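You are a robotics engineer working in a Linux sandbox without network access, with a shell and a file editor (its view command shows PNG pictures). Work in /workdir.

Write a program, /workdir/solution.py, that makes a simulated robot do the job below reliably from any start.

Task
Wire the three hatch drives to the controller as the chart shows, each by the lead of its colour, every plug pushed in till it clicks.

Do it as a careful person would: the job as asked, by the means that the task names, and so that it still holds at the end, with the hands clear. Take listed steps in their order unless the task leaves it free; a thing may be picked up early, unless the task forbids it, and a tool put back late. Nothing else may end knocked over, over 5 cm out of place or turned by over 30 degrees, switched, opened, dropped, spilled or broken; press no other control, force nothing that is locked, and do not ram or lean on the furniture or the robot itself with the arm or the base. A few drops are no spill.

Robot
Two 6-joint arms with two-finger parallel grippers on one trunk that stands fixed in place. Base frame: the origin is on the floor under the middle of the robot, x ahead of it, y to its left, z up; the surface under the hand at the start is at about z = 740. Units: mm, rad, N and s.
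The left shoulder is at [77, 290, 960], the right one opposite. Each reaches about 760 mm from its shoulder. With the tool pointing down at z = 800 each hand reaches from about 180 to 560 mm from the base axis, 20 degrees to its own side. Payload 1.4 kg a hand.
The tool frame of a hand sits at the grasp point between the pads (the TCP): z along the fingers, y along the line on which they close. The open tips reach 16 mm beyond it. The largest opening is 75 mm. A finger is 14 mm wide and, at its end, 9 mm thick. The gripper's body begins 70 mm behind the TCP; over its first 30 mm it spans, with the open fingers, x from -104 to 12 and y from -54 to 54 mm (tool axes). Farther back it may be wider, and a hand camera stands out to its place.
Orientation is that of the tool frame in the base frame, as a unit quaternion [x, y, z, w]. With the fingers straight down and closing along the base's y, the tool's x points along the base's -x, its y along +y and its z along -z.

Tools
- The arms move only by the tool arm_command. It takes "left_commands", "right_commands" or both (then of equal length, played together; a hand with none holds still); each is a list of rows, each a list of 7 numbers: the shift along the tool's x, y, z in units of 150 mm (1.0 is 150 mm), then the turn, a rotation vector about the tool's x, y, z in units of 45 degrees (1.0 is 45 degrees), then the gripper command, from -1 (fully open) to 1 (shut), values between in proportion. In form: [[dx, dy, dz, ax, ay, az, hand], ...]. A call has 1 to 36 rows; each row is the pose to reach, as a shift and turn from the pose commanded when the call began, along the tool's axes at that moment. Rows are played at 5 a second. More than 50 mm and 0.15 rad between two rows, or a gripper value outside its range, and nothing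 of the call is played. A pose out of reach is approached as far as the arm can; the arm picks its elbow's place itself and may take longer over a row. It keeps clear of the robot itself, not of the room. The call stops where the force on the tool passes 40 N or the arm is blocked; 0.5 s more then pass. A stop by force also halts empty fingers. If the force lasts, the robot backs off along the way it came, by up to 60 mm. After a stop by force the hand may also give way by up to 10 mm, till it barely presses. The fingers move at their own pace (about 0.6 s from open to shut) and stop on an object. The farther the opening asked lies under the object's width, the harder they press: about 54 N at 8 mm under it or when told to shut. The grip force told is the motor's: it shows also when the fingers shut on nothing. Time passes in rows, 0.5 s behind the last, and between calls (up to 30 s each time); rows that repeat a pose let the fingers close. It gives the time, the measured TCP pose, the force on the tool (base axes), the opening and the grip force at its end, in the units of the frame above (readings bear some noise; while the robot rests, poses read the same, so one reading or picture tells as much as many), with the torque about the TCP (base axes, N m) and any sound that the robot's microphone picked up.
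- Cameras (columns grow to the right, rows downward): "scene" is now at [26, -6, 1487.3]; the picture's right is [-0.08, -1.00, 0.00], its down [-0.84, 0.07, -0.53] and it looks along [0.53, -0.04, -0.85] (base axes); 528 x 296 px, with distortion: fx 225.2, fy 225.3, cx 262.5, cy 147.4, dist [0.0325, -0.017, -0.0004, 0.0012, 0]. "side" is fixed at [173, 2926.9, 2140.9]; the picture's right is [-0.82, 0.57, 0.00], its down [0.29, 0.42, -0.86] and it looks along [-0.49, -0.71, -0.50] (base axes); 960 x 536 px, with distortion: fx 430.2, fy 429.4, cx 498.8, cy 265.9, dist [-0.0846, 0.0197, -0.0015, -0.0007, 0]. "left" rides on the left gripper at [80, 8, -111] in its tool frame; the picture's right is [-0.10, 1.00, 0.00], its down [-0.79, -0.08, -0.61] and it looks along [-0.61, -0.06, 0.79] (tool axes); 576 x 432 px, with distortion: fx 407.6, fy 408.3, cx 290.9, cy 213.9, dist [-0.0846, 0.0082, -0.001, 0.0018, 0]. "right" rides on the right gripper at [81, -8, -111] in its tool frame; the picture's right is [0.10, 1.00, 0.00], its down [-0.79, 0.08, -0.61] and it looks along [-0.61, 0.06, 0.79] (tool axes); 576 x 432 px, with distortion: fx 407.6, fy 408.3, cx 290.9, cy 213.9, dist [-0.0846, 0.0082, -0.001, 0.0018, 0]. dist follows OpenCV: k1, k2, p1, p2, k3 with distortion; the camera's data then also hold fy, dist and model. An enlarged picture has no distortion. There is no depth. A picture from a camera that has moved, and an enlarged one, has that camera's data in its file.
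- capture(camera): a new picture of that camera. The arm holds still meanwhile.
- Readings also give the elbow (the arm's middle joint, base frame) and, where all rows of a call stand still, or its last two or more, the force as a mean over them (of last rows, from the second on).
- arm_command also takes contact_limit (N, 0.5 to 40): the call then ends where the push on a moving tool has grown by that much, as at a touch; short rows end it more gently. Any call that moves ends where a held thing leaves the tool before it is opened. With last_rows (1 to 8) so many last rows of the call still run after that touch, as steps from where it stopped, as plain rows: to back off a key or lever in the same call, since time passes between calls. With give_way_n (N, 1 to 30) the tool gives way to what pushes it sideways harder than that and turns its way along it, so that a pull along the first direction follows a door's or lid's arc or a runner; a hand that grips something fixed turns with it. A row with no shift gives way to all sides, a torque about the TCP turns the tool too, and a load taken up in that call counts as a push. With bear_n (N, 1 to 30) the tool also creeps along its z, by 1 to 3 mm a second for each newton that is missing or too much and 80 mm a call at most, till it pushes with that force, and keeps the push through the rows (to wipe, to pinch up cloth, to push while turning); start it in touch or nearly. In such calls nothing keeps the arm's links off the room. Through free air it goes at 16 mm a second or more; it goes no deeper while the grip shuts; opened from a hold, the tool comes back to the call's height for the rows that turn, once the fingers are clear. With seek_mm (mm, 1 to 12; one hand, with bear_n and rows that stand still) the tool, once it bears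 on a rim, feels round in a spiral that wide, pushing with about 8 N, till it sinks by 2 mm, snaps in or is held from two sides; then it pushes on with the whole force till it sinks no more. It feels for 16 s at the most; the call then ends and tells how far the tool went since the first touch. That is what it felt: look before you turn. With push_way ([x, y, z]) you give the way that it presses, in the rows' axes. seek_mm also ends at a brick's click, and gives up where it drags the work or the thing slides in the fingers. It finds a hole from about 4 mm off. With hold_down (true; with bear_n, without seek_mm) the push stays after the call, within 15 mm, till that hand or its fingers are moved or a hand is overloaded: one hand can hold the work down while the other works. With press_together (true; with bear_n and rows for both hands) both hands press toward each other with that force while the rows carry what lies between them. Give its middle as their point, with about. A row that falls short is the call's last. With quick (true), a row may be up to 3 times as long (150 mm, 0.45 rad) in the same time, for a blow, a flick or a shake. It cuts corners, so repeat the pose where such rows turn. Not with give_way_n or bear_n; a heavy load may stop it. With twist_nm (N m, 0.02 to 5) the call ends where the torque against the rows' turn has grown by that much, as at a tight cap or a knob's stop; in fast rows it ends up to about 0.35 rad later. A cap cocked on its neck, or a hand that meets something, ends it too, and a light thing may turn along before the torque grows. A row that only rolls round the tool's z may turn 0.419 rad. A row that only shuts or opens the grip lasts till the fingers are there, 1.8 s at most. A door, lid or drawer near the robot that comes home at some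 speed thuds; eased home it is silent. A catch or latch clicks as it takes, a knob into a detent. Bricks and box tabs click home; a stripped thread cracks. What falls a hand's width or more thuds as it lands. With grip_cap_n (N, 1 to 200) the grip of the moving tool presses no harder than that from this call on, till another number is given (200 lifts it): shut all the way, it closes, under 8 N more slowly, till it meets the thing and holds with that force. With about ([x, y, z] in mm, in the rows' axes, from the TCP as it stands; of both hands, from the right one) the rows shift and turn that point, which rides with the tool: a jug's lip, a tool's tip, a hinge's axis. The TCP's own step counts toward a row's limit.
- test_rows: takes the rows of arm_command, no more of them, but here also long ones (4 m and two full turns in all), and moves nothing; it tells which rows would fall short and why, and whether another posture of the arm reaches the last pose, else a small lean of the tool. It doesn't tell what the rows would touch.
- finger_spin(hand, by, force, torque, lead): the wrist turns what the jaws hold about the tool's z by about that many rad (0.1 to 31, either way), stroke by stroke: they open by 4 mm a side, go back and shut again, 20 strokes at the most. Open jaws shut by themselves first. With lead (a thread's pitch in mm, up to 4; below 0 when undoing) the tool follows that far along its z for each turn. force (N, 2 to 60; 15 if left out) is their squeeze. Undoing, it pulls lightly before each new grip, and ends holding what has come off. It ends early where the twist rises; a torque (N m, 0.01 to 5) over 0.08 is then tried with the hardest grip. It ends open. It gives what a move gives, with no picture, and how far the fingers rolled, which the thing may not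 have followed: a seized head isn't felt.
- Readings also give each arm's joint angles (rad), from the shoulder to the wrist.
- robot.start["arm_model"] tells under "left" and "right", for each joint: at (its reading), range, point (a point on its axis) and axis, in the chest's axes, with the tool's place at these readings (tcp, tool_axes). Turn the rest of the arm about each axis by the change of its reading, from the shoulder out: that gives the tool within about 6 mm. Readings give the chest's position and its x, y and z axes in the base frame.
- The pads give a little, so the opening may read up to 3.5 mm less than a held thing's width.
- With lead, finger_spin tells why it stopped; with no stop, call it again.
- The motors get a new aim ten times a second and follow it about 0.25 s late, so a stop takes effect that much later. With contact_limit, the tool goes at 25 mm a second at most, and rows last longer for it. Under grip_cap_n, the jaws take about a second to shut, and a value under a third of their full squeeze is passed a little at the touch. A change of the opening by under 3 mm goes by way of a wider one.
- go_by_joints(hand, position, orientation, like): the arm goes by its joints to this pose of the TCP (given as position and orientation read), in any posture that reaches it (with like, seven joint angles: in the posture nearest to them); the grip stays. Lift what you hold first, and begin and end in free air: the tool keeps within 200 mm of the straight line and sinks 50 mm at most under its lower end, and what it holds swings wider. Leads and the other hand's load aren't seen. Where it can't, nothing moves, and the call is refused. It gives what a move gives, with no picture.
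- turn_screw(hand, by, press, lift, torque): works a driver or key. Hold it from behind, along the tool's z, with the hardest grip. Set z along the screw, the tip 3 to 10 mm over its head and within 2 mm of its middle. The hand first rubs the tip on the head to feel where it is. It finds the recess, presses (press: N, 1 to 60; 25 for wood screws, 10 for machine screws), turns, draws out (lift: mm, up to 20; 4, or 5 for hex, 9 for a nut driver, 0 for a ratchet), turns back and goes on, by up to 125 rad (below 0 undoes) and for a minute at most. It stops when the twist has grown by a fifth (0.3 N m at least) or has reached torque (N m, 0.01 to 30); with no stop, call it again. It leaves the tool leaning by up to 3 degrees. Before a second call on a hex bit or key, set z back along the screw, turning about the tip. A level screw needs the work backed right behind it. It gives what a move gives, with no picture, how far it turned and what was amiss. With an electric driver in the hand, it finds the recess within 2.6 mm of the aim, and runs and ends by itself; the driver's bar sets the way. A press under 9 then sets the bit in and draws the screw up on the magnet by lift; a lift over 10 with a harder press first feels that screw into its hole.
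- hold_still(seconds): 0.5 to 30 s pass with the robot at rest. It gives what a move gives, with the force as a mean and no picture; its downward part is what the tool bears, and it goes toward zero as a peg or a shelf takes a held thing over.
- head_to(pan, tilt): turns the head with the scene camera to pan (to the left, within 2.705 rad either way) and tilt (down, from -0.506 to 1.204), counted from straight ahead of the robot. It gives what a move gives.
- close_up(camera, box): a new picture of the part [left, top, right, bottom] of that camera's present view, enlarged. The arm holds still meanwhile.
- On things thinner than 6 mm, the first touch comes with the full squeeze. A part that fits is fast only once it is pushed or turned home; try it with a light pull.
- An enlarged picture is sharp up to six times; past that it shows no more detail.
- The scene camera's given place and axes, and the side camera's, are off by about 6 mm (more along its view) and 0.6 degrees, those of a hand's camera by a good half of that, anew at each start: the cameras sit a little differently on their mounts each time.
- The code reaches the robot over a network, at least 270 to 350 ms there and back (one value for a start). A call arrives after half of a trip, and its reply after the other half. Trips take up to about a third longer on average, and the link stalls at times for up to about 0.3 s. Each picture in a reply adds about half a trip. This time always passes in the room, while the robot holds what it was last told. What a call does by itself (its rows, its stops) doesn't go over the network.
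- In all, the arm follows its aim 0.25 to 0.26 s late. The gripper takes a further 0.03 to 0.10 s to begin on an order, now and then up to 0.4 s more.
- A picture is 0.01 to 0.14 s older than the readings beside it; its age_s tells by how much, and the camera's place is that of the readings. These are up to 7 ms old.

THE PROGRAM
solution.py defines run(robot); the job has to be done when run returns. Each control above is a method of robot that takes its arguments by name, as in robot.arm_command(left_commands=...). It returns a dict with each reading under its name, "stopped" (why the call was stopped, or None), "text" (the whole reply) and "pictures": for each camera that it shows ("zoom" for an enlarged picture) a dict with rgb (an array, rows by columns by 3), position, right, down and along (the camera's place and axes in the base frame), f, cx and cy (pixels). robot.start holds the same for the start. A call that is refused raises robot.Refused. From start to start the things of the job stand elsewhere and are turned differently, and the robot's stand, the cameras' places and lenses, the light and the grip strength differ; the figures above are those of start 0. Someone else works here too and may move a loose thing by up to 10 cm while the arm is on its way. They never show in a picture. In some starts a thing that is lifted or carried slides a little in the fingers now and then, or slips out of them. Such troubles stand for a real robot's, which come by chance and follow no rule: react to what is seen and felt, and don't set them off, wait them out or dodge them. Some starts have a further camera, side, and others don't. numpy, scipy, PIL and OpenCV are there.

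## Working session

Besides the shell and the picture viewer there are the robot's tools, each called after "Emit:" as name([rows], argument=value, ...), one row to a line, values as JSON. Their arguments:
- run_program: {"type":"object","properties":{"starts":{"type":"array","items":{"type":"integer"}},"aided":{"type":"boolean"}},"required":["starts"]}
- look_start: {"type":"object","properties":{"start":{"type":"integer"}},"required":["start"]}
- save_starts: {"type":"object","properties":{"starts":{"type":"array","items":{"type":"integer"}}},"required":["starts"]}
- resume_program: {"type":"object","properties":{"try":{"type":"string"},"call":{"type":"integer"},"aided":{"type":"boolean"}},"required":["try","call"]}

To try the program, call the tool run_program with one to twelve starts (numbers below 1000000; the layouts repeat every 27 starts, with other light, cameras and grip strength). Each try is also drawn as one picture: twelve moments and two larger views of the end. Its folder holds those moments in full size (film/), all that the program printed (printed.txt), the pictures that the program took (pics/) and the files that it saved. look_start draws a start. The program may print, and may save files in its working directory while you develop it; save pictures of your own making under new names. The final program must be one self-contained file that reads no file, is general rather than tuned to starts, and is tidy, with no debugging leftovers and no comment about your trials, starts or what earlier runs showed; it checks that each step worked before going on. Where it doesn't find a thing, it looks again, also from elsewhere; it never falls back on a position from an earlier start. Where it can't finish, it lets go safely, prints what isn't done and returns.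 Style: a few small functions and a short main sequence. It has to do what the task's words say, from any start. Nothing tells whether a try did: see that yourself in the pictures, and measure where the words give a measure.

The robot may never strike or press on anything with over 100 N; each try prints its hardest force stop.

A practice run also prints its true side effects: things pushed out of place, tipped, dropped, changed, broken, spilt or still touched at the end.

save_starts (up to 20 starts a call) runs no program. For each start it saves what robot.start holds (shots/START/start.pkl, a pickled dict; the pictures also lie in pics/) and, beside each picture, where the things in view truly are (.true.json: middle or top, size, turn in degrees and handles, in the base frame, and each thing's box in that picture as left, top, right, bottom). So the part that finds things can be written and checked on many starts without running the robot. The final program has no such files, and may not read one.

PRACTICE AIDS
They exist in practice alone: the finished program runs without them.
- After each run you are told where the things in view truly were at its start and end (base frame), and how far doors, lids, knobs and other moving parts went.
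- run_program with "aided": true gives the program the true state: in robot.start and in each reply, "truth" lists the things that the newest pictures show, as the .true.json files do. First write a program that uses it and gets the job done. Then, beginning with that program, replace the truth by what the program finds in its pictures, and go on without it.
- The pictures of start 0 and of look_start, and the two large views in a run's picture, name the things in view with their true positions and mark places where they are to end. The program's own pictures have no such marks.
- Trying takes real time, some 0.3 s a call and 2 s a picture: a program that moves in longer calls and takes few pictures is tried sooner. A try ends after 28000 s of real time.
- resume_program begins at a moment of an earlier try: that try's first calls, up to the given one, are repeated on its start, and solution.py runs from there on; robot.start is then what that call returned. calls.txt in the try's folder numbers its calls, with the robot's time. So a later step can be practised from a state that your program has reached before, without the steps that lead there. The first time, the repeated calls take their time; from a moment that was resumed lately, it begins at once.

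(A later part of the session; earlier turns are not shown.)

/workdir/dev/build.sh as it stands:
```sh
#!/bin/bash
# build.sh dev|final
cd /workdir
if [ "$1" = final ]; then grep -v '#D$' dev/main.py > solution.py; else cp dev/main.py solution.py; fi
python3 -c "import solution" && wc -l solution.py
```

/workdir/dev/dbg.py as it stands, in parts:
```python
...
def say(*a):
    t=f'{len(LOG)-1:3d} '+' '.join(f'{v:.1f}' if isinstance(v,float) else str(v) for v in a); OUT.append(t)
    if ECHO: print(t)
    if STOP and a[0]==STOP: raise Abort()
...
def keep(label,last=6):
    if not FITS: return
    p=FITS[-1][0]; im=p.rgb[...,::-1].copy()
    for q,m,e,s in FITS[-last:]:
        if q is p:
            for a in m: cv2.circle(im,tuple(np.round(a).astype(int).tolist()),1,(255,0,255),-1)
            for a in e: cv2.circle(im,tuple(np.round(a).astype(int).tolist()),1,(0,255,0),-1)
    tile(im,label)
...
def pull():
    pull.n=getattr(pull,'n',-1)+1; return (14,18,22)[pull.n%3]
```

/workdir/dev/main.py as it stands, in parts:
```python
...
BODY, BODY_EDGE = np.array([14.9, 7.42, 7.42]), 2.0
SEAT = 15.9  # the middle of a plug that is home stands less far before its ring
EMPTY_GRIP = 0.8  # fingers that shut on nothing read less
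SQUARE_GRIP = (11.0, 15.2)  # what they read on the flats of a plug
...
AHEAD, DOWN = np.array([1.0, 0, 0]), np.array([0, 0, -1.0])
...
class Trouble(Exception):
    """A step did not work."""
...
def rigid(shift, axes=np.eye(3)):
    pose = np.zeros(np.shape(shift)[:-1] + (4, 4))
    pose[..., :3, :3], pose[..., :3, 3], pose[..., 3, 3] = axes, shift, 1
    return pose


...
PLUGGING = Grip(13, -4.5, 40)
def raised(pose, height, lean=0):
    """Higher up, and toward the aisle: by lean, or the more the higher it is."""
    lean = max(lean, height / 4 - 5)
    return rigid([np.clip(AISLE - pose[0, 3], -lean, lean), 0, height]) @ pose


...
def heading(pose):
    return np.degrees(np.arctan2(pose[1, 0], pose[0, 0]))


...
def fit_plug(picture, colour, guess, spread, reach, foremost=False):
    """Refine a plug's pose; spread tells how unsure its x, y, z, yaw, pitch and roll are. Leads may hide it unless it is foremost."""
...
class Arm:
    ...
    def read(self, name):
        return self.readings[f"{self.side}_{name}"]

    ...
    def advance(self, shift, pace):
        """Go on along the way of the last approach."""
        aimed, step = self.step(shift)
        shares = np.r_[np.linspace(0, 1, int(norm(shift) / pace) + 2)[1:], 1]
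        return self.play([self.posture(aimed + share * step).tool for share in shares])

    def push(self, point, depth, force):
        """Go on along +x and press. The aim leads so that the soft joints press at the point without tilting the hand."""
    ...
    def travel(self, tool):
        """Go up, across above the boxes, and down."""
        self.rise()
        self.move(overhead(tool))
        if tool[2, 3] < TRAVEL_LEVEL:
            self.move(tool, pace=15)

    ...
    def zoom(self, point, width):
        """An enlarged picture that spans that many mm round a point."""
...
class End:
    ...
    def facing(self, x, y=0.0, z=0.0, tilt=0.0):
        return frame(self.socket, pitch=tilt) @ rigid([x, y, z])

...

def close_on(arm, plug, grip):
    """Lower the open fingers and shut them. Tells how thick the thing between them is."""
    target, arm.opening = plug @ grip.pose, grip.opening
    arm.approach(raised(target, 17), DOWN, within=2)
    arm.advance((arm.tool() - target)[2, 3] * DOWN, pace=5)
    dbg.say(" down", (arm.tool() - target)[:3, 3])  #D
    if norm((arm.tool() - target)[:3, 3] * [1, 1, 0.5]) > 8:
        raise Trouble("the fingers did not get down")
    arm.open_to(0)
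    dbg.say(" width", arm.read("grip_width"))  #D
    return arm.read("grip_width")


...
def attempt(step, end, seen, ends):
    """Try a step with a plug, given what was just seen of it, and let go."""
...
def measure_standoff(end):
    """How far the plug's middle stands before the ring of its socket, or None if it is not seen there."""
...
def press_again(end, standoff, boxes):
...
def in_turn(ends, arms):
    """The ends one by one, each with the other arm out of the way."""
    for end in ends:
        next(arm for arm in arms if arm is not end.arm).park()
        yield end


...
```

```bash
cd /workdir && sed -n 800,1200p dev/main.py
```

```text
    """Fingers that shut on a lead would also take one that runs beside it, so they need more room than on a plug."""
    gap, room = leeway(end, plug, grip, boxes)
    misses = sum(norm((plug @ grip.pose)[:2, 3] - miss[:2]) < 25 for miss in end.misses)
    risks = 12 * max(0, 6 - gap) + (12 if grip.back < BODY[0] else 28) * max(0, 5 - room) + 35 * misses
    return grip.back / 4 + abs(grip.skew) + 1.5 * abs(grip.roll) + grip.flip / 6 + risks


def take_lead(end, lead, boxes):
    """Take a plug that lies badly, or its lead, from above, and draw it out from under the sockets."""
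    arm = end.arm
    ways = list(product((15, 0, 30, -15), (0, 10, -10, 20, -20, 30, -30, 40, -40), (0, 180)))
    options = [(lead[0], Grip(4, -2 + max(0, abs(roll) - 15) / 3, *way, roll)) for way, roll in product(ways, (0, 8, -8, 15, -15, 24, -24))]
    options += [(lead[back], Grip(back, -9, *way)) for way, back in product(ways, lead) if back >= 50]
    for plug, grip in sorted(options, key=lambda option: awkwardness(end, *option, boxes)):
        if can_grip(end, plug, grip, boxes, 0, 0) and arm.angles_for(plug @ grip.pose)[2] < FOLDED:
            dbg.say(" take", tuple(grip), np.array(leeway(end, plug, grip, boxes)), (plug @ grip.pose)[:3, 3])  #D
            arm.opening = grip.opening
            arm.travel(raised(plug @ grip.pose, 30))
            if close_on(arm, centre_on(arm.look(), end.colour, plug, grip.back), grip) < EMPTY_GRIP:
                raise Trouble("the fingers missed the lead")
            dbg.snap(arm, "took")  #D
            arm.hold = grip.hold
            arm.move(raised(arm.tool(), 10, lean=35), pace=10)
            return arm.rise()
    raise Trouble("the plug lies out of reach")


def pick(end, plug, grip, boxes):
    """Bring the open fingers over the plug, measure it from there, and take it."""
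    arm = end.arm
    for _ in range(3):
        above = raised(plug @ grip.pose, 30)
        if norm((above - arm.tool())[:3] * [40, 40, 40, 1]) < 14:
            break
        arm.opening = grip.opening
        arm.travel(above)
        dbg.store(plug=plug, colour=end.colour, kind="hover", arm=arm)  #D
        plug, roll, share = fit_lying_plug(arm.zoom(plug[:3, 3], 75), end.colour, plug)
        dbg.keep(f"hover {end.name}"); dbg.say(" hover", tuple(grip)[2:], plug[:3, 3], heading(plug), "tilt", np.degrees(plug[2, :2]), f"{share:.2f}", dbg.truth(end))  #D
        if share < 0.4:
            raise Trouble("the plug was not where it had been seen")
        rolled = grip._replace(roll=np.clip(roll - np.clip(roll, -17, 17), -20, 20))
        grip = rolled if can_grip(end, plug, rolled, boxes, 1, 0, 0.02) else plugging_grip(end, plug, boxes)
        if grip is None:
            raise Trouble("the plug lies badly")
    if not SQUARE_GRIP[0] < close_on(arm, plug, grip) < SQUARE_GRIP[1]:
        raise Trouble("the fingers did not close squarely on the plug")
    arm.hold = grip.hold
    arm.rise()


def check_hold(end):
    """The plug must sit firmly in the fingers, and so that they stay clear of the box when it is home."""
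    arm = end.arm
    if arm.read("grip_width") < SQUARE_GRIP[0]:
        raise Trouble("the plug slipped out of the fingers")
    along, _, height = apply(inv(arm.hold), FINGERTIP)
    home = end.facing(-BODY[0]) @ inv(arm.hold)
    firm = arm.read("grip_width") < SQUARE_GRIP[1] and along > -18 and height < 2
    if not (firm and clearance(home, 2 * BODY[1], obstacles([end])) > 1 and arm.reaches(home, 0.01)):
        raise Trouble("the plug needs a new grip")


def measure_hold(end):
    """See how the plug sits in the fingers now: first its place, then its tilt."""
    arm, tool = end.arm, end.arm.tool()
    picture = arm.zoom(arm.held(), 60)
    dbg.store(plug=tool @ arm.hold, colour=end.colour, kind="hold", arm=arm, after=True)  #D
    plug, _ = fit_plug(picture, end.colour, tool @ arm.hold, [4, 0.5, 4, 0.7, 0.7, 0.7], 5, foremost=True)
    plug, share = fit_plug(picture, end.colour, plug, [2, 0.3, 2, 0.5, 4, 0.5], 2, foremost=True)
    dbg.keep(f"hold {end.name}", 1); dbg.say(" hold tip", apply(inv(inv(tool) @ plug), FINGERTIP), "pitch", np.degrees(np.arcsin((inv(tool) @ plug)[2, 0])), f"{share:.2f}", "tilt", np.degrees(plug[2, 0]))  #D
    if share < 0.15:
        raise Trouble("the plug is not seen in the fingers")
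    arm.hold = inv(tool) @ plug
    check_hold(end)


def measure_socket(end, spread, reach):
    """See where the socket is now. Tells how much of its ring was in view."""
    arm = end.arm
    picture = arm.zoom(end.socket, 65)
    dbg.store(socket=end.socket, colour=end.colour, kind="ring", arm=arm, after=True)  #D
    socket, share = fit_ring(picture, end.socket, spread, reach)
    dbg.keep(f"ring {end.name}"); dbg.say(" ring", socket, f"{share:.2f} rel", arm.held() - socket, dbg.truth(end, True))  #D
    if share > 0.25:
        end.socket = socket
    return share


def line_up(end, tilt):
    """Bring the pin just before the socket. From a little below, the ring shows between the fingers."""
    arm = end.arm
    for _ in range(3):
        arm.approach(end.facing(-47, 0, -5, tilt) @ inv(arm.hold), AHEAD, within=2.5)
        measure_hold(end)
        measure_socket(end, [0.7, 2, 2], 3)
        if norm(arm.held() - end.facing(-47, 0, -5, tilt)[:3, 3]) < 5:
            break
    arm.approach(end.facing(-31, tilt=tilt) @ inv(arm.hold), AHEAD, within=1.3)


def press_home(end):
    """Slide the pin in and push, twice, since the click comes a little before the stop. Tells whether it clicked."""
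    arm = end.arm
    arm.sounds.clear()
    dbg.say(" before", arm.held() - end.socket, dbg.peek(end))  #D
    arm.advance((end.socket[0] - 22 - arm.held()[0]) * AHEAD, pace=2.5)
    dbg.say(" slid", arm.held() - end.socket, dbg.peek(end))  #D
    arm.push(end.socket, depth=8.5, force=16)
    dbg.say(" first", dbg.peek(end))  #D
    arm.push(end.socket, depth=1.5, force=21)
    dbg.say(" second", dbg.peek(end))  #D
    return any("snap" in sound or "click" in sound for sound in arm.sounds)


def insert(end):
    arm = end.arm
    check_hold(end)
    for aside in (-22, 22, -38):
        arm.travel(end.facing(-55, arm.sign * aside, 60) @ inv(arm.hold))
        measure_hold(end)
        if measure_socket(end, [5, 5, 4], 8) > 0.6:
            break
    for tilt in (0, 3, 1.5):
        line_up(end, tilt)
        if press_home(end):
            end.seated, end.lies = True, np.r_[end.socket[:2] - [60, 0], PLUG_LEVEL]
            return
    raise Trouble("the plug did not click")


def resting_place(end, boxes):
    """A free spot at which the plug can be gripped well. If it was covered or laid down before, it is drawn farther out."""
    arm = end.arm
    socket, lies, mate = arm.sign * np.array([end.socket, end.lies, end.mate.socket])[:, 1]
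    usual, farthest = max(socket, lies) - 15, min(socket + 200, mate + LEAD_LENGTH - 80 if end.mate.seated else np.inf)
    spot = np.array([end.socket[0] - 95, max(usual, min(usual + 70 * bool(end.rests or end.covered), farthest)), PLUG_LEVEL])
    plugs = [(frame((spot + [x, y, 0]) * [1, arm.sign, 1], arm.sign * (55 + yaw)), norm([x, y, 1.5 * yaw]))
             for x, y, yaw in product(range(-50, 21, 10), range(-120, 21, 20), (0, -15, 15, -30, 30, 45))]
    plugs = [plug for plug, _ in sorted(plugs, key=lambda option: option[1] + 4 * max(0, 30 - end.room_at(option[0][:3, 3])))]
    for good, plug in product((True, False), plugs):
        tool = plug @ inv(arm.hold)
        if (not good or can_grip(end, plug, PLUGGING, boxes, 12, 0, 0.15)) and clearance(tool, 30, boxes) > 8 and arm.reaches(tool):
            return plug
    return plugs[0]


def let_go(end, boxes):
    """Release the plug, on the table unless it is in its socket, and take the hand away."""
    arm = end.arm
    end.misses = (*end.misses, arm.tool()[:3, 3]) if arm.hold is None else ()
    if not end.seated and arm.hold is not None and arm.read("grip_width") > EMPTY_GRIP:
        if arm.tool()[2, 3] < BOX_TOP:
            arm.move(rigid(-25 * AHEAD) @ arm.tool(), pace=8)
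        plug = resting_place(end, boxes)
        dbg.say(" put down", plug[:3, 3], heading(plug))  #D
        arm.travel(raised(plug, 15) @ inv(arm.hold))
        arm.move(raised(plug, 2) @ inv(arm.hold), pace=4)
        end.lies, end.rests = plug[:3, 3], end.rests + 1
    arm.open_to(max(arm.opening, 28))
    arm.rise()


def plug_in(end, lead, boxes):
    """Plug it in if it lies well; else take it up, to be laid down better."""
    grip = plugging_grip(end, lead[0], boxes) if len(end.misses) < 2 and not end.covered else None
    if grip is None:
        return take_lead(end, lead, boxes)
    pick(end, lead[0], grip, boxes)
    insert(end)


def attempt(step, end, seen, ends):
    """Try a step with a plug, given what was just seen of it, and let go."""
    dbg.say(end.colour, end.name, "try", step.__name__, "t", end.arm.readings["time_s"])  #D
    boxes = obstacles(ends)
    try:
        step(end, seen, boxes)
    except (Trouble, end.arm.robot.Refused) as trouble:
        print(f"{end.colour} plug for {end.name}: {trouble}")
        dbg.say("TROUBLE", trouble)  #D
    let_go(end, boxes)


def while_loose(end, tries):
    """Find the plug anew for each try."""
    for _ in range(tries):
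        dbg.say(end.colour, end.name, "seek") if not end.seated else 0  #D
        lead = None if end.seated else locate(end)
        if lead is None:
            return
        yield lead


def in_the_way(other, end):
    """Whether the other plug would be hard to get at once this one sticks out of its socket."""
    back, outward = (end.socket - other.lies)[:2] * [1, -end.arm.sign]
    return back < 130 and outward < (130 if back < 70 else 25)


def connect(end, ends):
    """Lay aside the plugs that are in the way, then plug this one in."""
    for other in ends[ends.index(end) + 1:]:
        for lead in while_loose(other, 3 * (other.arm is end.arm)):
            if not in_the_way(other, end):
                break
            attempt(take_lead, other, lead, ends)
    for lead in while_loose(end, 7):
        attempt(plug_in, end, lead, ends)


def measure_standoff(end):
    """How far the plug's middle stands before the ring of its socket, or None if it is not seen there."""
    if not end.arm.face(end.facing(-SEAT)[:3, 3], 260, (20, 10, 30, 0)):
        return None
    picture = end.arm.zoom(end.facing(-SEAT)[:3, 3], 90)
    fits = [fit_plug(picture, end.colour, end.facing(-SEAT - out), [5, 5, 2, 2, 2, 2], 6) for out in (0, 8)]
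    plug, share = max(fits, key=lambda fit: fit[1])
    guess = np.r_[end.socket[0], plug[1:3, 3]]
    ring, _ = fit_shape(picture, picture.channels().min(0) / 100, RING_POINTS, lambda x: rigid(guess + x), [4, 1, 1], 4, False)
    standoff = picture.on_level(picture.project(ring[:3, 3]), plug[2, 3])[0] - plug[0, 3]
    dbg.keep(f"check {end.name}"); dbg.say("check", end.name, plug[:3, 3] - end.socket, f"{share:.2f} ring {_:.2f} standoff {standoff:.2f}", dbg.truth(end, True))  #D
    return standoff if share > 0.3 else None


def press_again(end, standoff, boxes):
    arm, plug = end.arm, end.facing(-standoff)
    arm.opening = PLUGGING.opening
    if clearance(raised(plug @ PLUGGING.pose, 30), arm.opening, boxes) < 0:
        raise Trouble("there is no room to press the plug home")
    arm.travel(raised(plug @ PLUGGING.pose, 30))
    if close_on(arm, plug, PLUGGING) < SQUARE_GRIP[0]:
        raise Trouble("the fingers missed the plug")
    arm.hold = PLUGGING.hold
    if dbg.PULL: return arm.advance(-dbg.pull() * AHEAD, 1.5)  #D
    arm.push(end.socket, depth=standoff - SEAT + 3, force=21)


def secure(end, ends):
    """A tug on its lead may have drawn a plug out a little, or altogether. Tells whether it is home in the end."""
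    standoff = measure_standoff(end)
    for _ in range(3):
        if dbg.TEST and _ < 2 and standoff: dbg.PULL = _ == 0; standoff = max(standoff, SEAT + 0.01)  #D
        if standoff is None or standoff < SEAT:
            break
        attempt(press_again, end, standoff, ends)
        standoff = measure_standoff(end)
    return standoff is not None and standoff < SEAT + 0.6


def in_turn(ends, arms):
    """The ends one by one, each with the other arm out of the way."""
    for end in ends:
        next(arm for arm in arms if arm is not end.arm).park()
        yield end


def wire(ends, arms):
    """Plug all in, then look whether all are still in, and make good what is not."""
    for _ in range(4):
        for end in in_turn([end for end in ends if not end.seated], arms):
            connect(end, ends)
        for end in in_turn(sorted((end for end in ends if end.seated), key=lambda end: end.socket[1]), arms):
            end.seated = secure(end, ends)
        if all(end.seated for end in ends):
            return


@dbg.wrap  #D
def run(robot):
    arms, ends = (Arm(robot, "left"), Arm(robot, "right")), []
    try:
        ends = plan(*arms)
        wire(ends, arms)
    except (Trouble, robot.Refused) as trouble:
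        print(f"Stopped: {trouble}")
    for arm in arms:
        with suppress(robot.Refused):
            arm.park()
    missing = [f"{end.colour} lead to {end.name}" for end in ends if not end.seated] if ends else ["all three leads"]
    print("Not done: " + ", ".join(missing) if missing else "All six plugs clicked home.")
```

```bash
cd /workdir && ls runs | tail -8; for d in runs/036_*; do echo $d; grep -n -A200 "check" $d/trace.txt | grep -v " mv " | cut -c1-170 | head -90; done
```

```text
034_start78
034_start90
035_start31
035_start38
035_start45
035_start78
036_start45
036_start47
runs/036_start45
187:239 check controller C [-17.9   0.9   1.8] 0.91 ring 0.67 standoff 15.13 T[ 533 -329  782] 89
188-239 yellow controller C try press_again t 578.5
192-245  down [ 0.4  0.1 -0.4]
193-246  width 13.8
194-248    ! right hand out of reach, approached as far as the arm can: row 1 (row 1: the arm can't take that pose from this posture; short by 0.0 mm and 0.052 rad)
195:251 check controller C [-18.9   0.3   0.8] 0.91 ring 0.67 standoff 16.38 T[ 533 -329  781] 92
196-251 yellow controller C try press_again t 603.6
200-257  down [-1.1 -0.9  1.3]
201-258  width 13.6
202-259    ! stopped in row 8 (right hand): the arm was blocked; the commanded pose is now the measured one
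203-259  pressed [-17.   -0.1   2. ] ['heard: snap'] [1.2, -0.8, -3.8]
204:263 check controller C [-18.4   0.    1.3] 0.91 ring 0.66 standoff 15.45 T[ 534 -330  782] 91
205:265 check controller B [-17.6   3.2  -0.1] 0.92 ring 0.61 standoff 15.52 T[ 533 -263  782] 90
206-265 red controller B try press_again t 630.5
210-271  down [-1.2 -0.1 -0.9]
211-272  width 13.4
212-274    ! right hand out of reach, approached as far as the arm can: row 1 (row 1: the arm can't take that pose from this posture; short by 0.0 mm and 0.07 rad)
213:277 check controller B [-17.9   3.4  -0.1] 0.91 ring 0.63 standoff 16.57 T[ 533 -264  781] 92
214-277 red controller B try press_again t 655.6
219-284  down [ 0.6  0.6 -0.3]
220-285  width 13.7
221-286    ! stopped in row 8 (right hand): the arm was blocked; the commanded pose is now the measured one
222-286  pressed [-15.4   0.5   0.7] ['heard: snap'] [2.7, 0.6, -3.9]
223:290 check controller B [-17.6   3.3   0.2] 0.92 ring 0.63 standoff 15.47 T[ 533 -264  782] 90
224:292 check controller A [-17.3   1.5  -0.1] 0.91 ring 0.62 standoff 15.70 T[ 534 -200  782] 91
225-292 blue controller A try press_again t 684.3
228-297  down [ 0.4 -0.6 -0.7]
229-298  width 13.9
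230:303 check controller A [-17.8  -0.4  -0.4] 0.91 ring 0.66 standoff 17.15 T[ 533 -200  780] 94
231-303 blue controller A try press_again t 707.8
235-309  down [-0.8 -0.2 -1.8]
236-310  width 13.6
237-311  pressed [-12.4  -2.6   2.1] ['heard: snap'] [-28.1, -1.9, 3.6]
238:316 check controller A [-17.2  -0.7  -0.2] 0.91 ring 0.63 standoff 16.50 T[ 533 -200  781] 93
239-316 blue controller A try press_again t 733.9
241-320  down [-1.3  0.5  0.9]
242-321  width 13.6
243-322    ! stopped in row 8 (right hand): the arm was blocked; the commanded pose is now the measured one
244-322  pressed [-17.   -0.9   1.7] ['heard: snap'] [0.3, 0.7, -3.5]
245:326 check controller A [-17.1  -0.6  -0.2] 0.91 ring 0.64 standoff 15.98 T[ 533 -200  781] 92
246:329 check drive 3 [-15.7  -2.    0.2] 0.91 ring 0.58 standoff 15.08 T[533 -10 783] 89
247-329 blue drive 3 try press_again t 766.6
252-336  down [-0.4  0.   1.6]
253-337  width 13.2
254-339    ! left hand out of reach, approached as far as the arm can: row 1 (row 1: the arm can't take that pose from this posture; short by 0.0 mm and 0.052 rad)
255:342 check drive 3 [-14.    0.3  -0.2] 0.91 ring 0.61 standoff 15.80 T[533 -10 782] 91
256-342 blue drive 3 try press_again t 794.2
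261-349  down [-1.3  1.2 -1. ]
262-350  width 13.6
263-351  pressed [-10.    6.3   2.1] ['heard: snap'] [-23.5, 2.7, -0.1]
264:356 check drive 3 [-14.    0.7  -0.2] 0.91 ring 0.60 standoff 15.20 T[534  -9 782] 89
265:358 check drive 2 [-16.   -0.4  -0.2] 0.91 ring 0.63 standoff 15.52 T[533 135 782] 90
266-358 yellow drive 2 try press_again t 826.9
268-362  down [-1.4  1.8 -1.1]
269-363  width 13.7
270:368 check drive 2 [-17.7   0.4  -1. ] 0.91 ring 0.66 standoff 16.84 T[533 136 781] 93
271-368 yellow drive 2 try press_again t 848.9
275-374  down [-1.7 -1.5  0.5]
276-375  width 13.9
277-376    ! stopped in row 8 (left hand): the arm was blocked; the commanded pose is now the measured one
278-376  pressed [-17.6  -0.2   1. ] ['heard: snap'] [-0.3, -0.6, -1.9]
279:380 check drive 2 [-16.7  -0.2  -1.1] 0.91 ring 0.63 standoff 16.37 T[533 135 781] 93
280-380 yellow drive 2 try press_again t 873.4
284-386  down [-0.4  1.1 -0.4]
285-387  width 13.8
286-388    ! stopped in row 8 (left hand): the arm was blocked; the commanded pose is now the measured one
287-388  pressed [-16.2   0.5   0.3] ['heard: snap'] [-0.1, -1.4, -2.9]
288:392 check drive 2 [-16.9   0.   -0.7] 0.91 ring 0.64 standoff 15.90 T[533 136 781] 91
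289:394 check drive 1 [-16.3  -2.4   1.4] 0.91 ring 0.66 standoff 15.30 T[534 279 782] 90
290-394 red drive 1 try press_again t 901.2
293-399  down [ 0.7  1.1 -0.6]
294-400  width 13.8
295:405 check drive 1 [-18.2  -5.    0.1] 0.91 ring 0.63 standoff 17.06 T[533 279 781] 93
296-405 red drive 1 try press_again t 924.2
298-409  down [2.5 1.1 8.9]
299-410  width 0.0
300-410 TROUBLE the fingers missed the plug
301:414 check drive 1 [-18.7  -5.5  -0.3] 0.91 ring 0.60 standoff 18.18 T[532 278 780] 95
302-414 red drive 1 try press_again t 941.3
304-418  down [1.2 0.8 7. ]
305-419  width 0.0
306-419 TROUBLE the fingers missed the plug
307:423 check drive 1 [-19.4  -5.4  -0.7] 0.91 ring 0.62 standoff 19.19 T[532 278 780] 96
308-423 red drive 1 seek
309-441 TROUBLE not found
310:444 check controller C [-18.1   0.6   1.3] 0.91 ring 0.66 standoff 15.42 T[ 534 -330  782] 91
311-444 yellow controller C try press_again t 1009.8
315-450  down [-0.1  0.1  0.5]
316-451  width 13.7
317-453    ! right hand out of reach, approached as far as the arm can: row 1 (row 1: the arm can't take that pose from this posture; short by 0.0 mm and 0.052 rad)
runs/036_start47
174:228 check controller C [-16.9  -0.9  -0.3] 0.91 ring 0.62 standoff 15.09 T[ 534 -380  782] 89
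175-228 yellow controller C try press_again t 552.4
179-234  down [-0.3  0.1 -0.1]
180-235  width 13.7
181:240 check controller C [-18.1   1.7  -0.3] 0.91 ring 0.66 standoff 16.23 T[ 533 -380  781] 92
182-240 yellow controller C try press_again t 576.3
184-244  down [-0.8 -0.7  0.4]
185-245  width 13.4
186-246    ! stopped in row 8 (right hand): the arm was blocked; the commanded pose is now the measured one
187-246  pressed [-16.9   1.5   0.2] ['heard: snap'] [0.8, 0.3, -4.8]
188:250 check controller C [-17.7   1.1  -0.4] 0.91 ring 0.64 standoff 16.11 T[ 533 -380  781] 92
189-250 yellow controller C try press_again t 596.6
193-256  down [-1.   0.5 -1.4]
194-257  width 13.7
195-258    ! stopped in row 8 (right hand): the arm was blocked; the commanded pose is now the measured one
196-258  pressed [-16.8   1.8  -1.5] ['heard: snap'] [0.9, 0.2, -3.0]
197:262 check controller C [-17.7   1.8  -0. ] 0.91 ring 0.66 standoff 15.70 T[ 534 -380  782] 91
198:264 check controller B [-18.5   1.5   2. ] 0.91 ring 0.66 standoff 15.03 T[ 534 -314  782] 90
199-264 red controller B try press_again t 622.7
203-270  down [-0.3 -0.2 -0.9]
204-271  width 13.8
205:276 check controller B [-18.    2.   -0.2] 0.91 ring 0.66 standoff 16.42 T[ 533 -314  781] 92
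206-276 red controller B try press_again t 647.5
208-280  down [-1.1 -0.1 -1.2]
209-281  width 13.6
210-282    ! stopped in row 8 (right hand): the arm was blocked; the commanded pose is now the measured one
211-282  pressed [-16.9   0.4  -0.1] ['heard: snap'] [0.1, 1.0, -2.6]
212:286 check controller B [-19.8   1.7   2.8] 0.92 ring 0.64 standoff 15.15 T[ 533 -314  782] 90
213:288 check controller A [-17.9   1.7   0.4] 0.91 ring 0.62 standoff 15.22 T[ 534 -250  782] 90
214-288 blue controller A try press_again t 670.0
218-294  down [-1.6 -0.2 -0.8]
219-295  width 13.6
220:300 check controller A [-19.1   2.5  -0.3] 0.91 ring 0.63 standoff 17.31 T[ 533 -250  781] 94
221-300 blue controller A try press_again t 694.8
223-304  down [-1.1 -0.1 -1.3]
224-305  width 13.7
225-306    ! stopped in row 8 (right hand): the arm was blocked; the commanded pose is now the measured one
226-306  pressed [-17.7   0.1  -0.8] ['heard: snap'] [1.1, -0.3, -3.8]
227:310 check controller A [-18.6   2.1  -0.1] 0.91 ring 0.62 standoff 16.71 T[ 533 -250  781] 93
228-310 blue controller A try press_again t 714.5
231-315  down [ 0.9 -0.6 -1.3]
232-316  width 13.9
233-317    ! stopped in row 8 (right hand): the arm was blocked; the commanded pose is now the measured one
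234-317  pressed [-15.6  -0.4  -0.7] ['heard: snap'] [0.4, 0.9, -3.8]
235:321 check controller A [-18.6   2.    0.1] 0.91 ring 0.63 standoff 16.55 T[ 533 -250  781] 93
236:324 check drive 3 [-13.1  -2.8   2.5] 0.91 ring 0.57 standoff 15.77 T[533 -60 782] 90
237-324 blue drive 3 try press_again t 748.8
241-330  down [1.2 0.5 3.8]
242-331  width 13.7
243:336 check drive 3 [-11.7  -0.5   2.4] 0.91 ring 0.59 standoff 16.26 T[533 -60 781] 91
244-336 blue drive 3 try press_again t 774.2
246-340  down [ 0.7 -0.   0.9]
247-341  width 13.5
248-342  pressed [-8.4 11.3  4.4] ['heard: snap'] [-25.3, 5.5, 1.1]
249:347 check drive 3 [-11.   -1.    2.8] 0.91 ring 0.58 standoff 15.90 T[534 -60 782] 91
250-347 blue drive 3 try press_again t 797.0
252-351  down [-0.2 -0.3  4.2]
253-352  width 13.7
254-353  pressed [-9.  11.   6.7] ['heard: snap'] [-26.7, 7.4, 1.5]
255:358 check drive 3 [-10.9  -0.9   2.3] 0.91 ring 0.53 standoff 15.69 T[534 -60 782] 91
256:360 check drive 2 [-13.7  -1.1   1.8] 0.91 ring 0.62 standoff 15.56 T[534  85 782] 90
257-360 yellow drive 2 try press_again t 825.5
259-364  down [-0.8 -0.6 -0. ]
260-365  width 13.7
261:370 check drive 2 [-15.2  -1.2   0.6] 0.91 ring 0.63 standoff 17.05 T[533  85 781] 94
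262-370 yellow drive 2 try press_again t 847.5
264-374  down [-1.2 -1.   0. ]
265-375  width 13.5
266-376  pressed [-10.7   5.7   4.1] ['heard: snap'] [-26.3, 4.3, 2.5]
267:381 check drive 2 [-14.9  -1.4   0.4] 0.91 ring 0.63 standoff 16.56 T[533  85 781] 93
268-381 yellow drive 2 try press_again t 869.4
271-386  down [ 0.8 -0.7  0.8]
272-387  width 13.6
273-388    ! stopped in row 8 (left hand): the arm was blocked; the commanded pose is now the measured one
274-388  pressed [-14.4   1.1   1.8] ['heard: snap'] [0.0, -1.5, -1.8]
275:392 check drive 2 [-14.7  -1.5   0.6] 0.91 ring 0.63 standoff 16.17 T[534  85 781] 92
276:394 check drive 1 [-14.4  -2.5   2.2] 0.91 ring 0.63 standoff 15.58 T[533 229 782] 90
277-394 red drive 1 try press_again t 895.4
281-400  down [ 0.5  0.8 10. ]
282-401  width 0.1
283-401 TROUBLE the fingers missed the plug
284:405 check drive 1 [-16.9  -3.7   0.1] 0.91 ring 0.62 standoff 18.21 T[532 228 780] 95
285-405 red drive 1 try press_again t 915.4
287-409  down [-0.9  1.5  6.5]
288-410  width 0.2
289-410 TROUBLE the fingers missed the plug
290:414 check drive 1 [-17.9  -5.6   0. ] 0.91 ring 0.61 standoff 19.54 T[531 228 780] 95
291-414 red drive 1 try press_again t 932.1
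293-418  down [0.1 0.5 4.2]
294-419  width 0.0
```

```bash
cd /workdir && cp dev/main.py dev/main_036.py && python3 - <<'EOF'
s=open('dev/main.py').read()
a=s.index('def press_again(end, standoff, boxes):'); b=s.index('def in_turn(ends, arms):')
s=s[:a]+'''def press_again(end, standoff, boxes):
    """Take hold of a plug that stands out of its socket, and push it in."""
    arm, plug = end.arm, end.facing(-standoff)
    arm.opening = PLUGGING.opening + 8
    arm.travel(raised(plug @ PLUGGING.pose, 35))
    plug, share = fit_plug(arm.zoom(plug[:3, 3], 75), end.colour, plug, [3, 6, 1, 2, 2, 1], 7)
    dbg.keep(f"again {end.name}"); dbg.say(" again", plug[:3, 3] - end.socket, heading(plug), f"{share:.2f}")  #D
    if share < 0.3:
        raise Trouble("the plug was not where it had been seen")
    if close_on(arm, rigid(plug[:3, 3]), PLUGGING, arm.opening) < SQUARE_GRIP[0]:
        raise Trouble("the fingers missed the plug")
    arm.hold = PLUGGING.hold
    arm.sounds.clear()  #D
    if dbg.PULL: return arm.advance(-dbg.pull() * AHEAD, 1.5)  #D
    arm.push(end.socket, depth=standoff - BODY[0] + 2, force=21)


def secure(end, ends):
    """A tug on its lead may have drawn a plug out a little, or altogether. Tells whether it is home in the end."""
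    standoff = measure_standoff(end)
    for _ in range(3):
        if dbg.TEST and _ < 2 and standoff: dbg.PULL = _ == 0; standoff = max(standoff, SEAT + 0.01)  #D
        if standoff is None or standoff < SEAT:
            break
        attempt(press_again, end, standoff, ends)
        standoff = measure_standoff(end)
    return standoff is not None and standoff < SEAT + 2


'''+s[b:]
s=s.replace('''def close_on(arm, plug, grip):
    """Lower the open fingers and shut them. Tells how thick the thing between them is."""
    target, arm.opening = plug @ grip.pose, grip.opening
''','''def close_on(arm, plug, grip, opening=None):
    """Lower the open fingers and shut them. Tells how thick the thing between them is."""
    target, arm.opening = plug @ grip.pose, opening or grip.opening
''')
s=s.replace("SEAT = 15.9  #","SEAT = 16.3  #")
open('dev/main.py','w').write(s)
d=open('dev/dbg.py').read()
d=d.replace("(14,18,22)[pull.n%3]","(22,32,42)[pull.n%3]")
open('dev/dbg.py','w').write(d)
EOF
bash dev/build.sh dev; cat tmp/final.py; python3 tmp/final.py 034 | tail -15
```

```text
1084 solution.py
import pickle,glob,sys; sys.path.insert(0,'dev'); sys.path.insert(0,'tmp')
import numpy as np
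from t5 import L
for f in sorted(glob.glob(f'runs/{sys.argv[1]}_*/log.pkl')):
    s=int(f.split('start')[1].split('/')[0]); face,y0=L[s%27]; log=pickle.load(open(f,'rb')); last={}
    for n,k,r in log[-22:]:
        if n in('capture','close_up'):
            for t in r.get('truth',[]):
                if t['name'].endswith('plug'): last[t['name'][0],int(t['centre'][1]-y0>0)]=t
    print(s,' '.join(f"{k[0]}{k[1]}:{t['centre'][0]-face:.1f},{t['centre'][1]-y0:.1f},{t['centre'][2]:.1f},{t['tilt']}" for k,t in sorted(last.items())))
print(t)
31 b0:-17.0,-100.0,783.0,89 b1:-17.0,91.0,782.0,90 r0:-16.0,-164.0,782.0,90 r1:-17.0,379.0,782.0,90 y0:-16.0,-230.0,782.0,91 y1:-16.0,235.0,782.0,90
36 b0:-16.0,-101.0,782.0,90 b1:-16.0,90.0,782.0,90 r0:-17.0,-164.0,782.0,90 r1:-16.0,379.0,782.0,90 y0:-16.0,-229.0,782.0,90 y1:-16.0,235.0,782.0,91
38 b0:-19.0,-101.0,782.0,90 b1:-17.0,91.0,782.0,90 r0:-16.0,-164.0,782.0,90 r1:-17.0,379.0,782.0,90 y0:-16.0,-229.0,782.0,90 y1:-17.0,234.0,782.0,90
41 b0:-16.0,-100.0,782.0,90 b1:-16.0,90.0,782.0,90 r0:-17.0,-164.0,782.0,90 r1:-16.0,379.0,782.0,90 y0:-16.0,-230.0,782.0,91 y1:-17.0,235.0,783.0,88
42 b0:-16.0,-100.0,782.0,89 b1:-16.0,91.0,782.0,90 r0:-16.0,-164.0,782.0,90 r1:-16.0,380.0,782.0,90 y0:-16.0,-230.0,782.0,90 y1:-16.0,235.0,782.0,91
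43 b0:-16.0,-100.0,782.0,90 b1:-16.0,90.0,782.0,90 r0:-16.0,-164.0,782.0,90 r1:-16.0,379.0,782.0,90 y0:-16.0,-230.0,782.0,90 y1:-16.0,235.0,782.0,90
50 b0:-17.0,-100.0,782.0,89 b1:-16.0,90.0,782.0,90 r0:-16.0,-164.0,782.0,90 r1:-16.0,379.0,782.0,90 y0:-16.0,-230.0,782.0,90 y1:-16.0,235.0,782.0,90
54 b0:-16.0,-100.0,782.0,89 b1:-17.0,90.0,783.0,88 r0:-16.0,-164.0,782.0,90 r1:-16.0,380.0,782.0,90 y0:-16.0,-230.0,782.0,90 y1:-16.0,235.0,782.0,90
63 b0:-16.0,-100.0,782.0,90 b1:-16.0,90.0,782.0,91 r0:-17.0,-164.0,782.0,90 r1:-17.0,379.0,782.0,90 y0:-16.0,-230.0,782.0,91 y1:-16.0,235.0,782.0,90
70 b0:-16.0,-100.0,782.0,90 b1:-16.0,90.0,782.0,89 r0:-16.0,-164.0,782.0,90 r1:-16.0,379.0,782.0,90 y0:-16.0,-230.0,782.0,90 y1:-16.0,235.0,782.0,89
78 b0:-16.0,-100.0,782.0,90 b1:-16.0,90.0,782.0,90 r0:-17.0,-163.0,782.0,91 r1:-17.0,379.0,782.0,90 y0:-16.0,-230.0,782.0,91 y1:-16.0,235.0,782.0,89
90 b0:-17.0,-101.0,782.0,90 b1:-16.0,90.0,782.0,90 r0:-17.0,-164.0,782.0,90 r1:-17.0,379.0,782.0,90 y0:-17.0,-230.0,782.0,90 y1:-16.0,235.0,782.0,90
{'name': 'blue lead', 'centre': [328.0, -4.0, 756.0], 'corners': [[255.0, 52.0, 742.0], [227.0, -31.0, 742.0], [460.0, -101.0, 782.0], [460.0, 90.0, 782.0]], 'top_z': 783.0}
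```

Emit:
run_program(starts=[45,47], aided=true)

```text
start 45: the program ran to its end; ended at 1701 s after 744 calls; force stops 0; side effects: hatch lead yellow b is still touched; picture: runs/037_start45/film.png
truly, at the start (base frame, mm): red lead middle [386.0, 27.0, 744.0]; red plug middle [419.0, 327.0, 747.0], turned 7.0 degrees; red plug middle [378.0, -272.0, 747.0], turned -120.0 degrees; yellow lead middle [357.0, -122.0, 743.0]; yellow plug middle [327.0, 180.0, 747.0], turned 151.0 degrees; yellow plug middle [395.0, -424.0, 747.0], turned -101.0 degrees; blue lead middle [364.0, -47.0, 744.0]; blue plug middle [356.0, 250.0, 747.0], turned 109.0 degrees; blue plug middle [424.0, -341.0, 747.0], turned 53.0 degrees
truly, at the end (base frame, mm): red lead middle [472.0, 4.0, 770.0]; red plug middle [533.0, 279.0, 782.0], turned -90.0 degrees; red plug middle [533.0, -263.0, 782.0], turned -120.0 degrees; yellow lead middle [457.0, -91.0, 757.0]; yellow plug middle [533.0, 135.0, 782.0], turned 129.0 degrees; yellow plug middle [533.0, -330.0, 781.0], turned 164.0 degrees; blue lead middle [395.0, -76.0, 754.0]; blue plug middle [533.0, -9.0, 781.0], turned 32.0 degrees; blue plug middle [533.0, -200.0, 782.0], turned -13.0 degrees; wiring chart middle [817.0, -355.0, 873.0], turned -101.0 degrees
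ABORT

start 47: the program ran to its end; ended at 1706 s after 745 calls; force stops 0; side effects: none; picture: runs/037_start47/film.png
truly, at the start (base frame, mm): red lead middle [366.0, -160.0, 744.0]; red plug middle [392.0, 129.0, 747.0], turned -11.0 degrees; red plug middle [440.0, -447.0, 747.0], turned 180.0 degrees; yellow lead middle [396.0, -162.0, 743.0]; yellow plug middle [437.0, 137.0, 747.0], turned -131.0 degrees; yellow plug middle [359.0, -462.0, 747.0], turned -87.0 degrees; blue lead middle [476.0, -59.0, 743.0]; blue plug middle [468.0, 244.0, 747.0], turned -60.0 degrees; blue plug middle [479.0, -363.0, 747.0], turned -122.0 degrees
truly, at the end (base frame, mm): red lead middle [407.0, -115.0, 743.0]; red plug middle [470.0, 175.0, 747.0], turned -83.0 degrees; red plug middle [415.0, -396.0, 747.0], turned -32.0 degrees; yellow lead middle [440.0, -263.0, 752.0]; yellow plug middle [469.0, 14.0, 747.0], turned -65.0 degrees; yellow plug middle [533.0, -380.0, 783.0], turned 70.0 degrees; blue lead middle [387.0, -194.0, 751.0]; blue plug middle [534.0, -60.0, 782.0], turned 86.0 degrees; blue plug middle [463.0, -431.0, 749.0], turned -54.0 degrees; wiring chart middle [805.0, -371.0, 873.0], turned -100.0 degrees
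yellow plug for drive 2: the plug needs a new grip
blue plug for controller A: the plug needs a new grip
blue plug for controller A: the plug needs a new grip
ABORT
```

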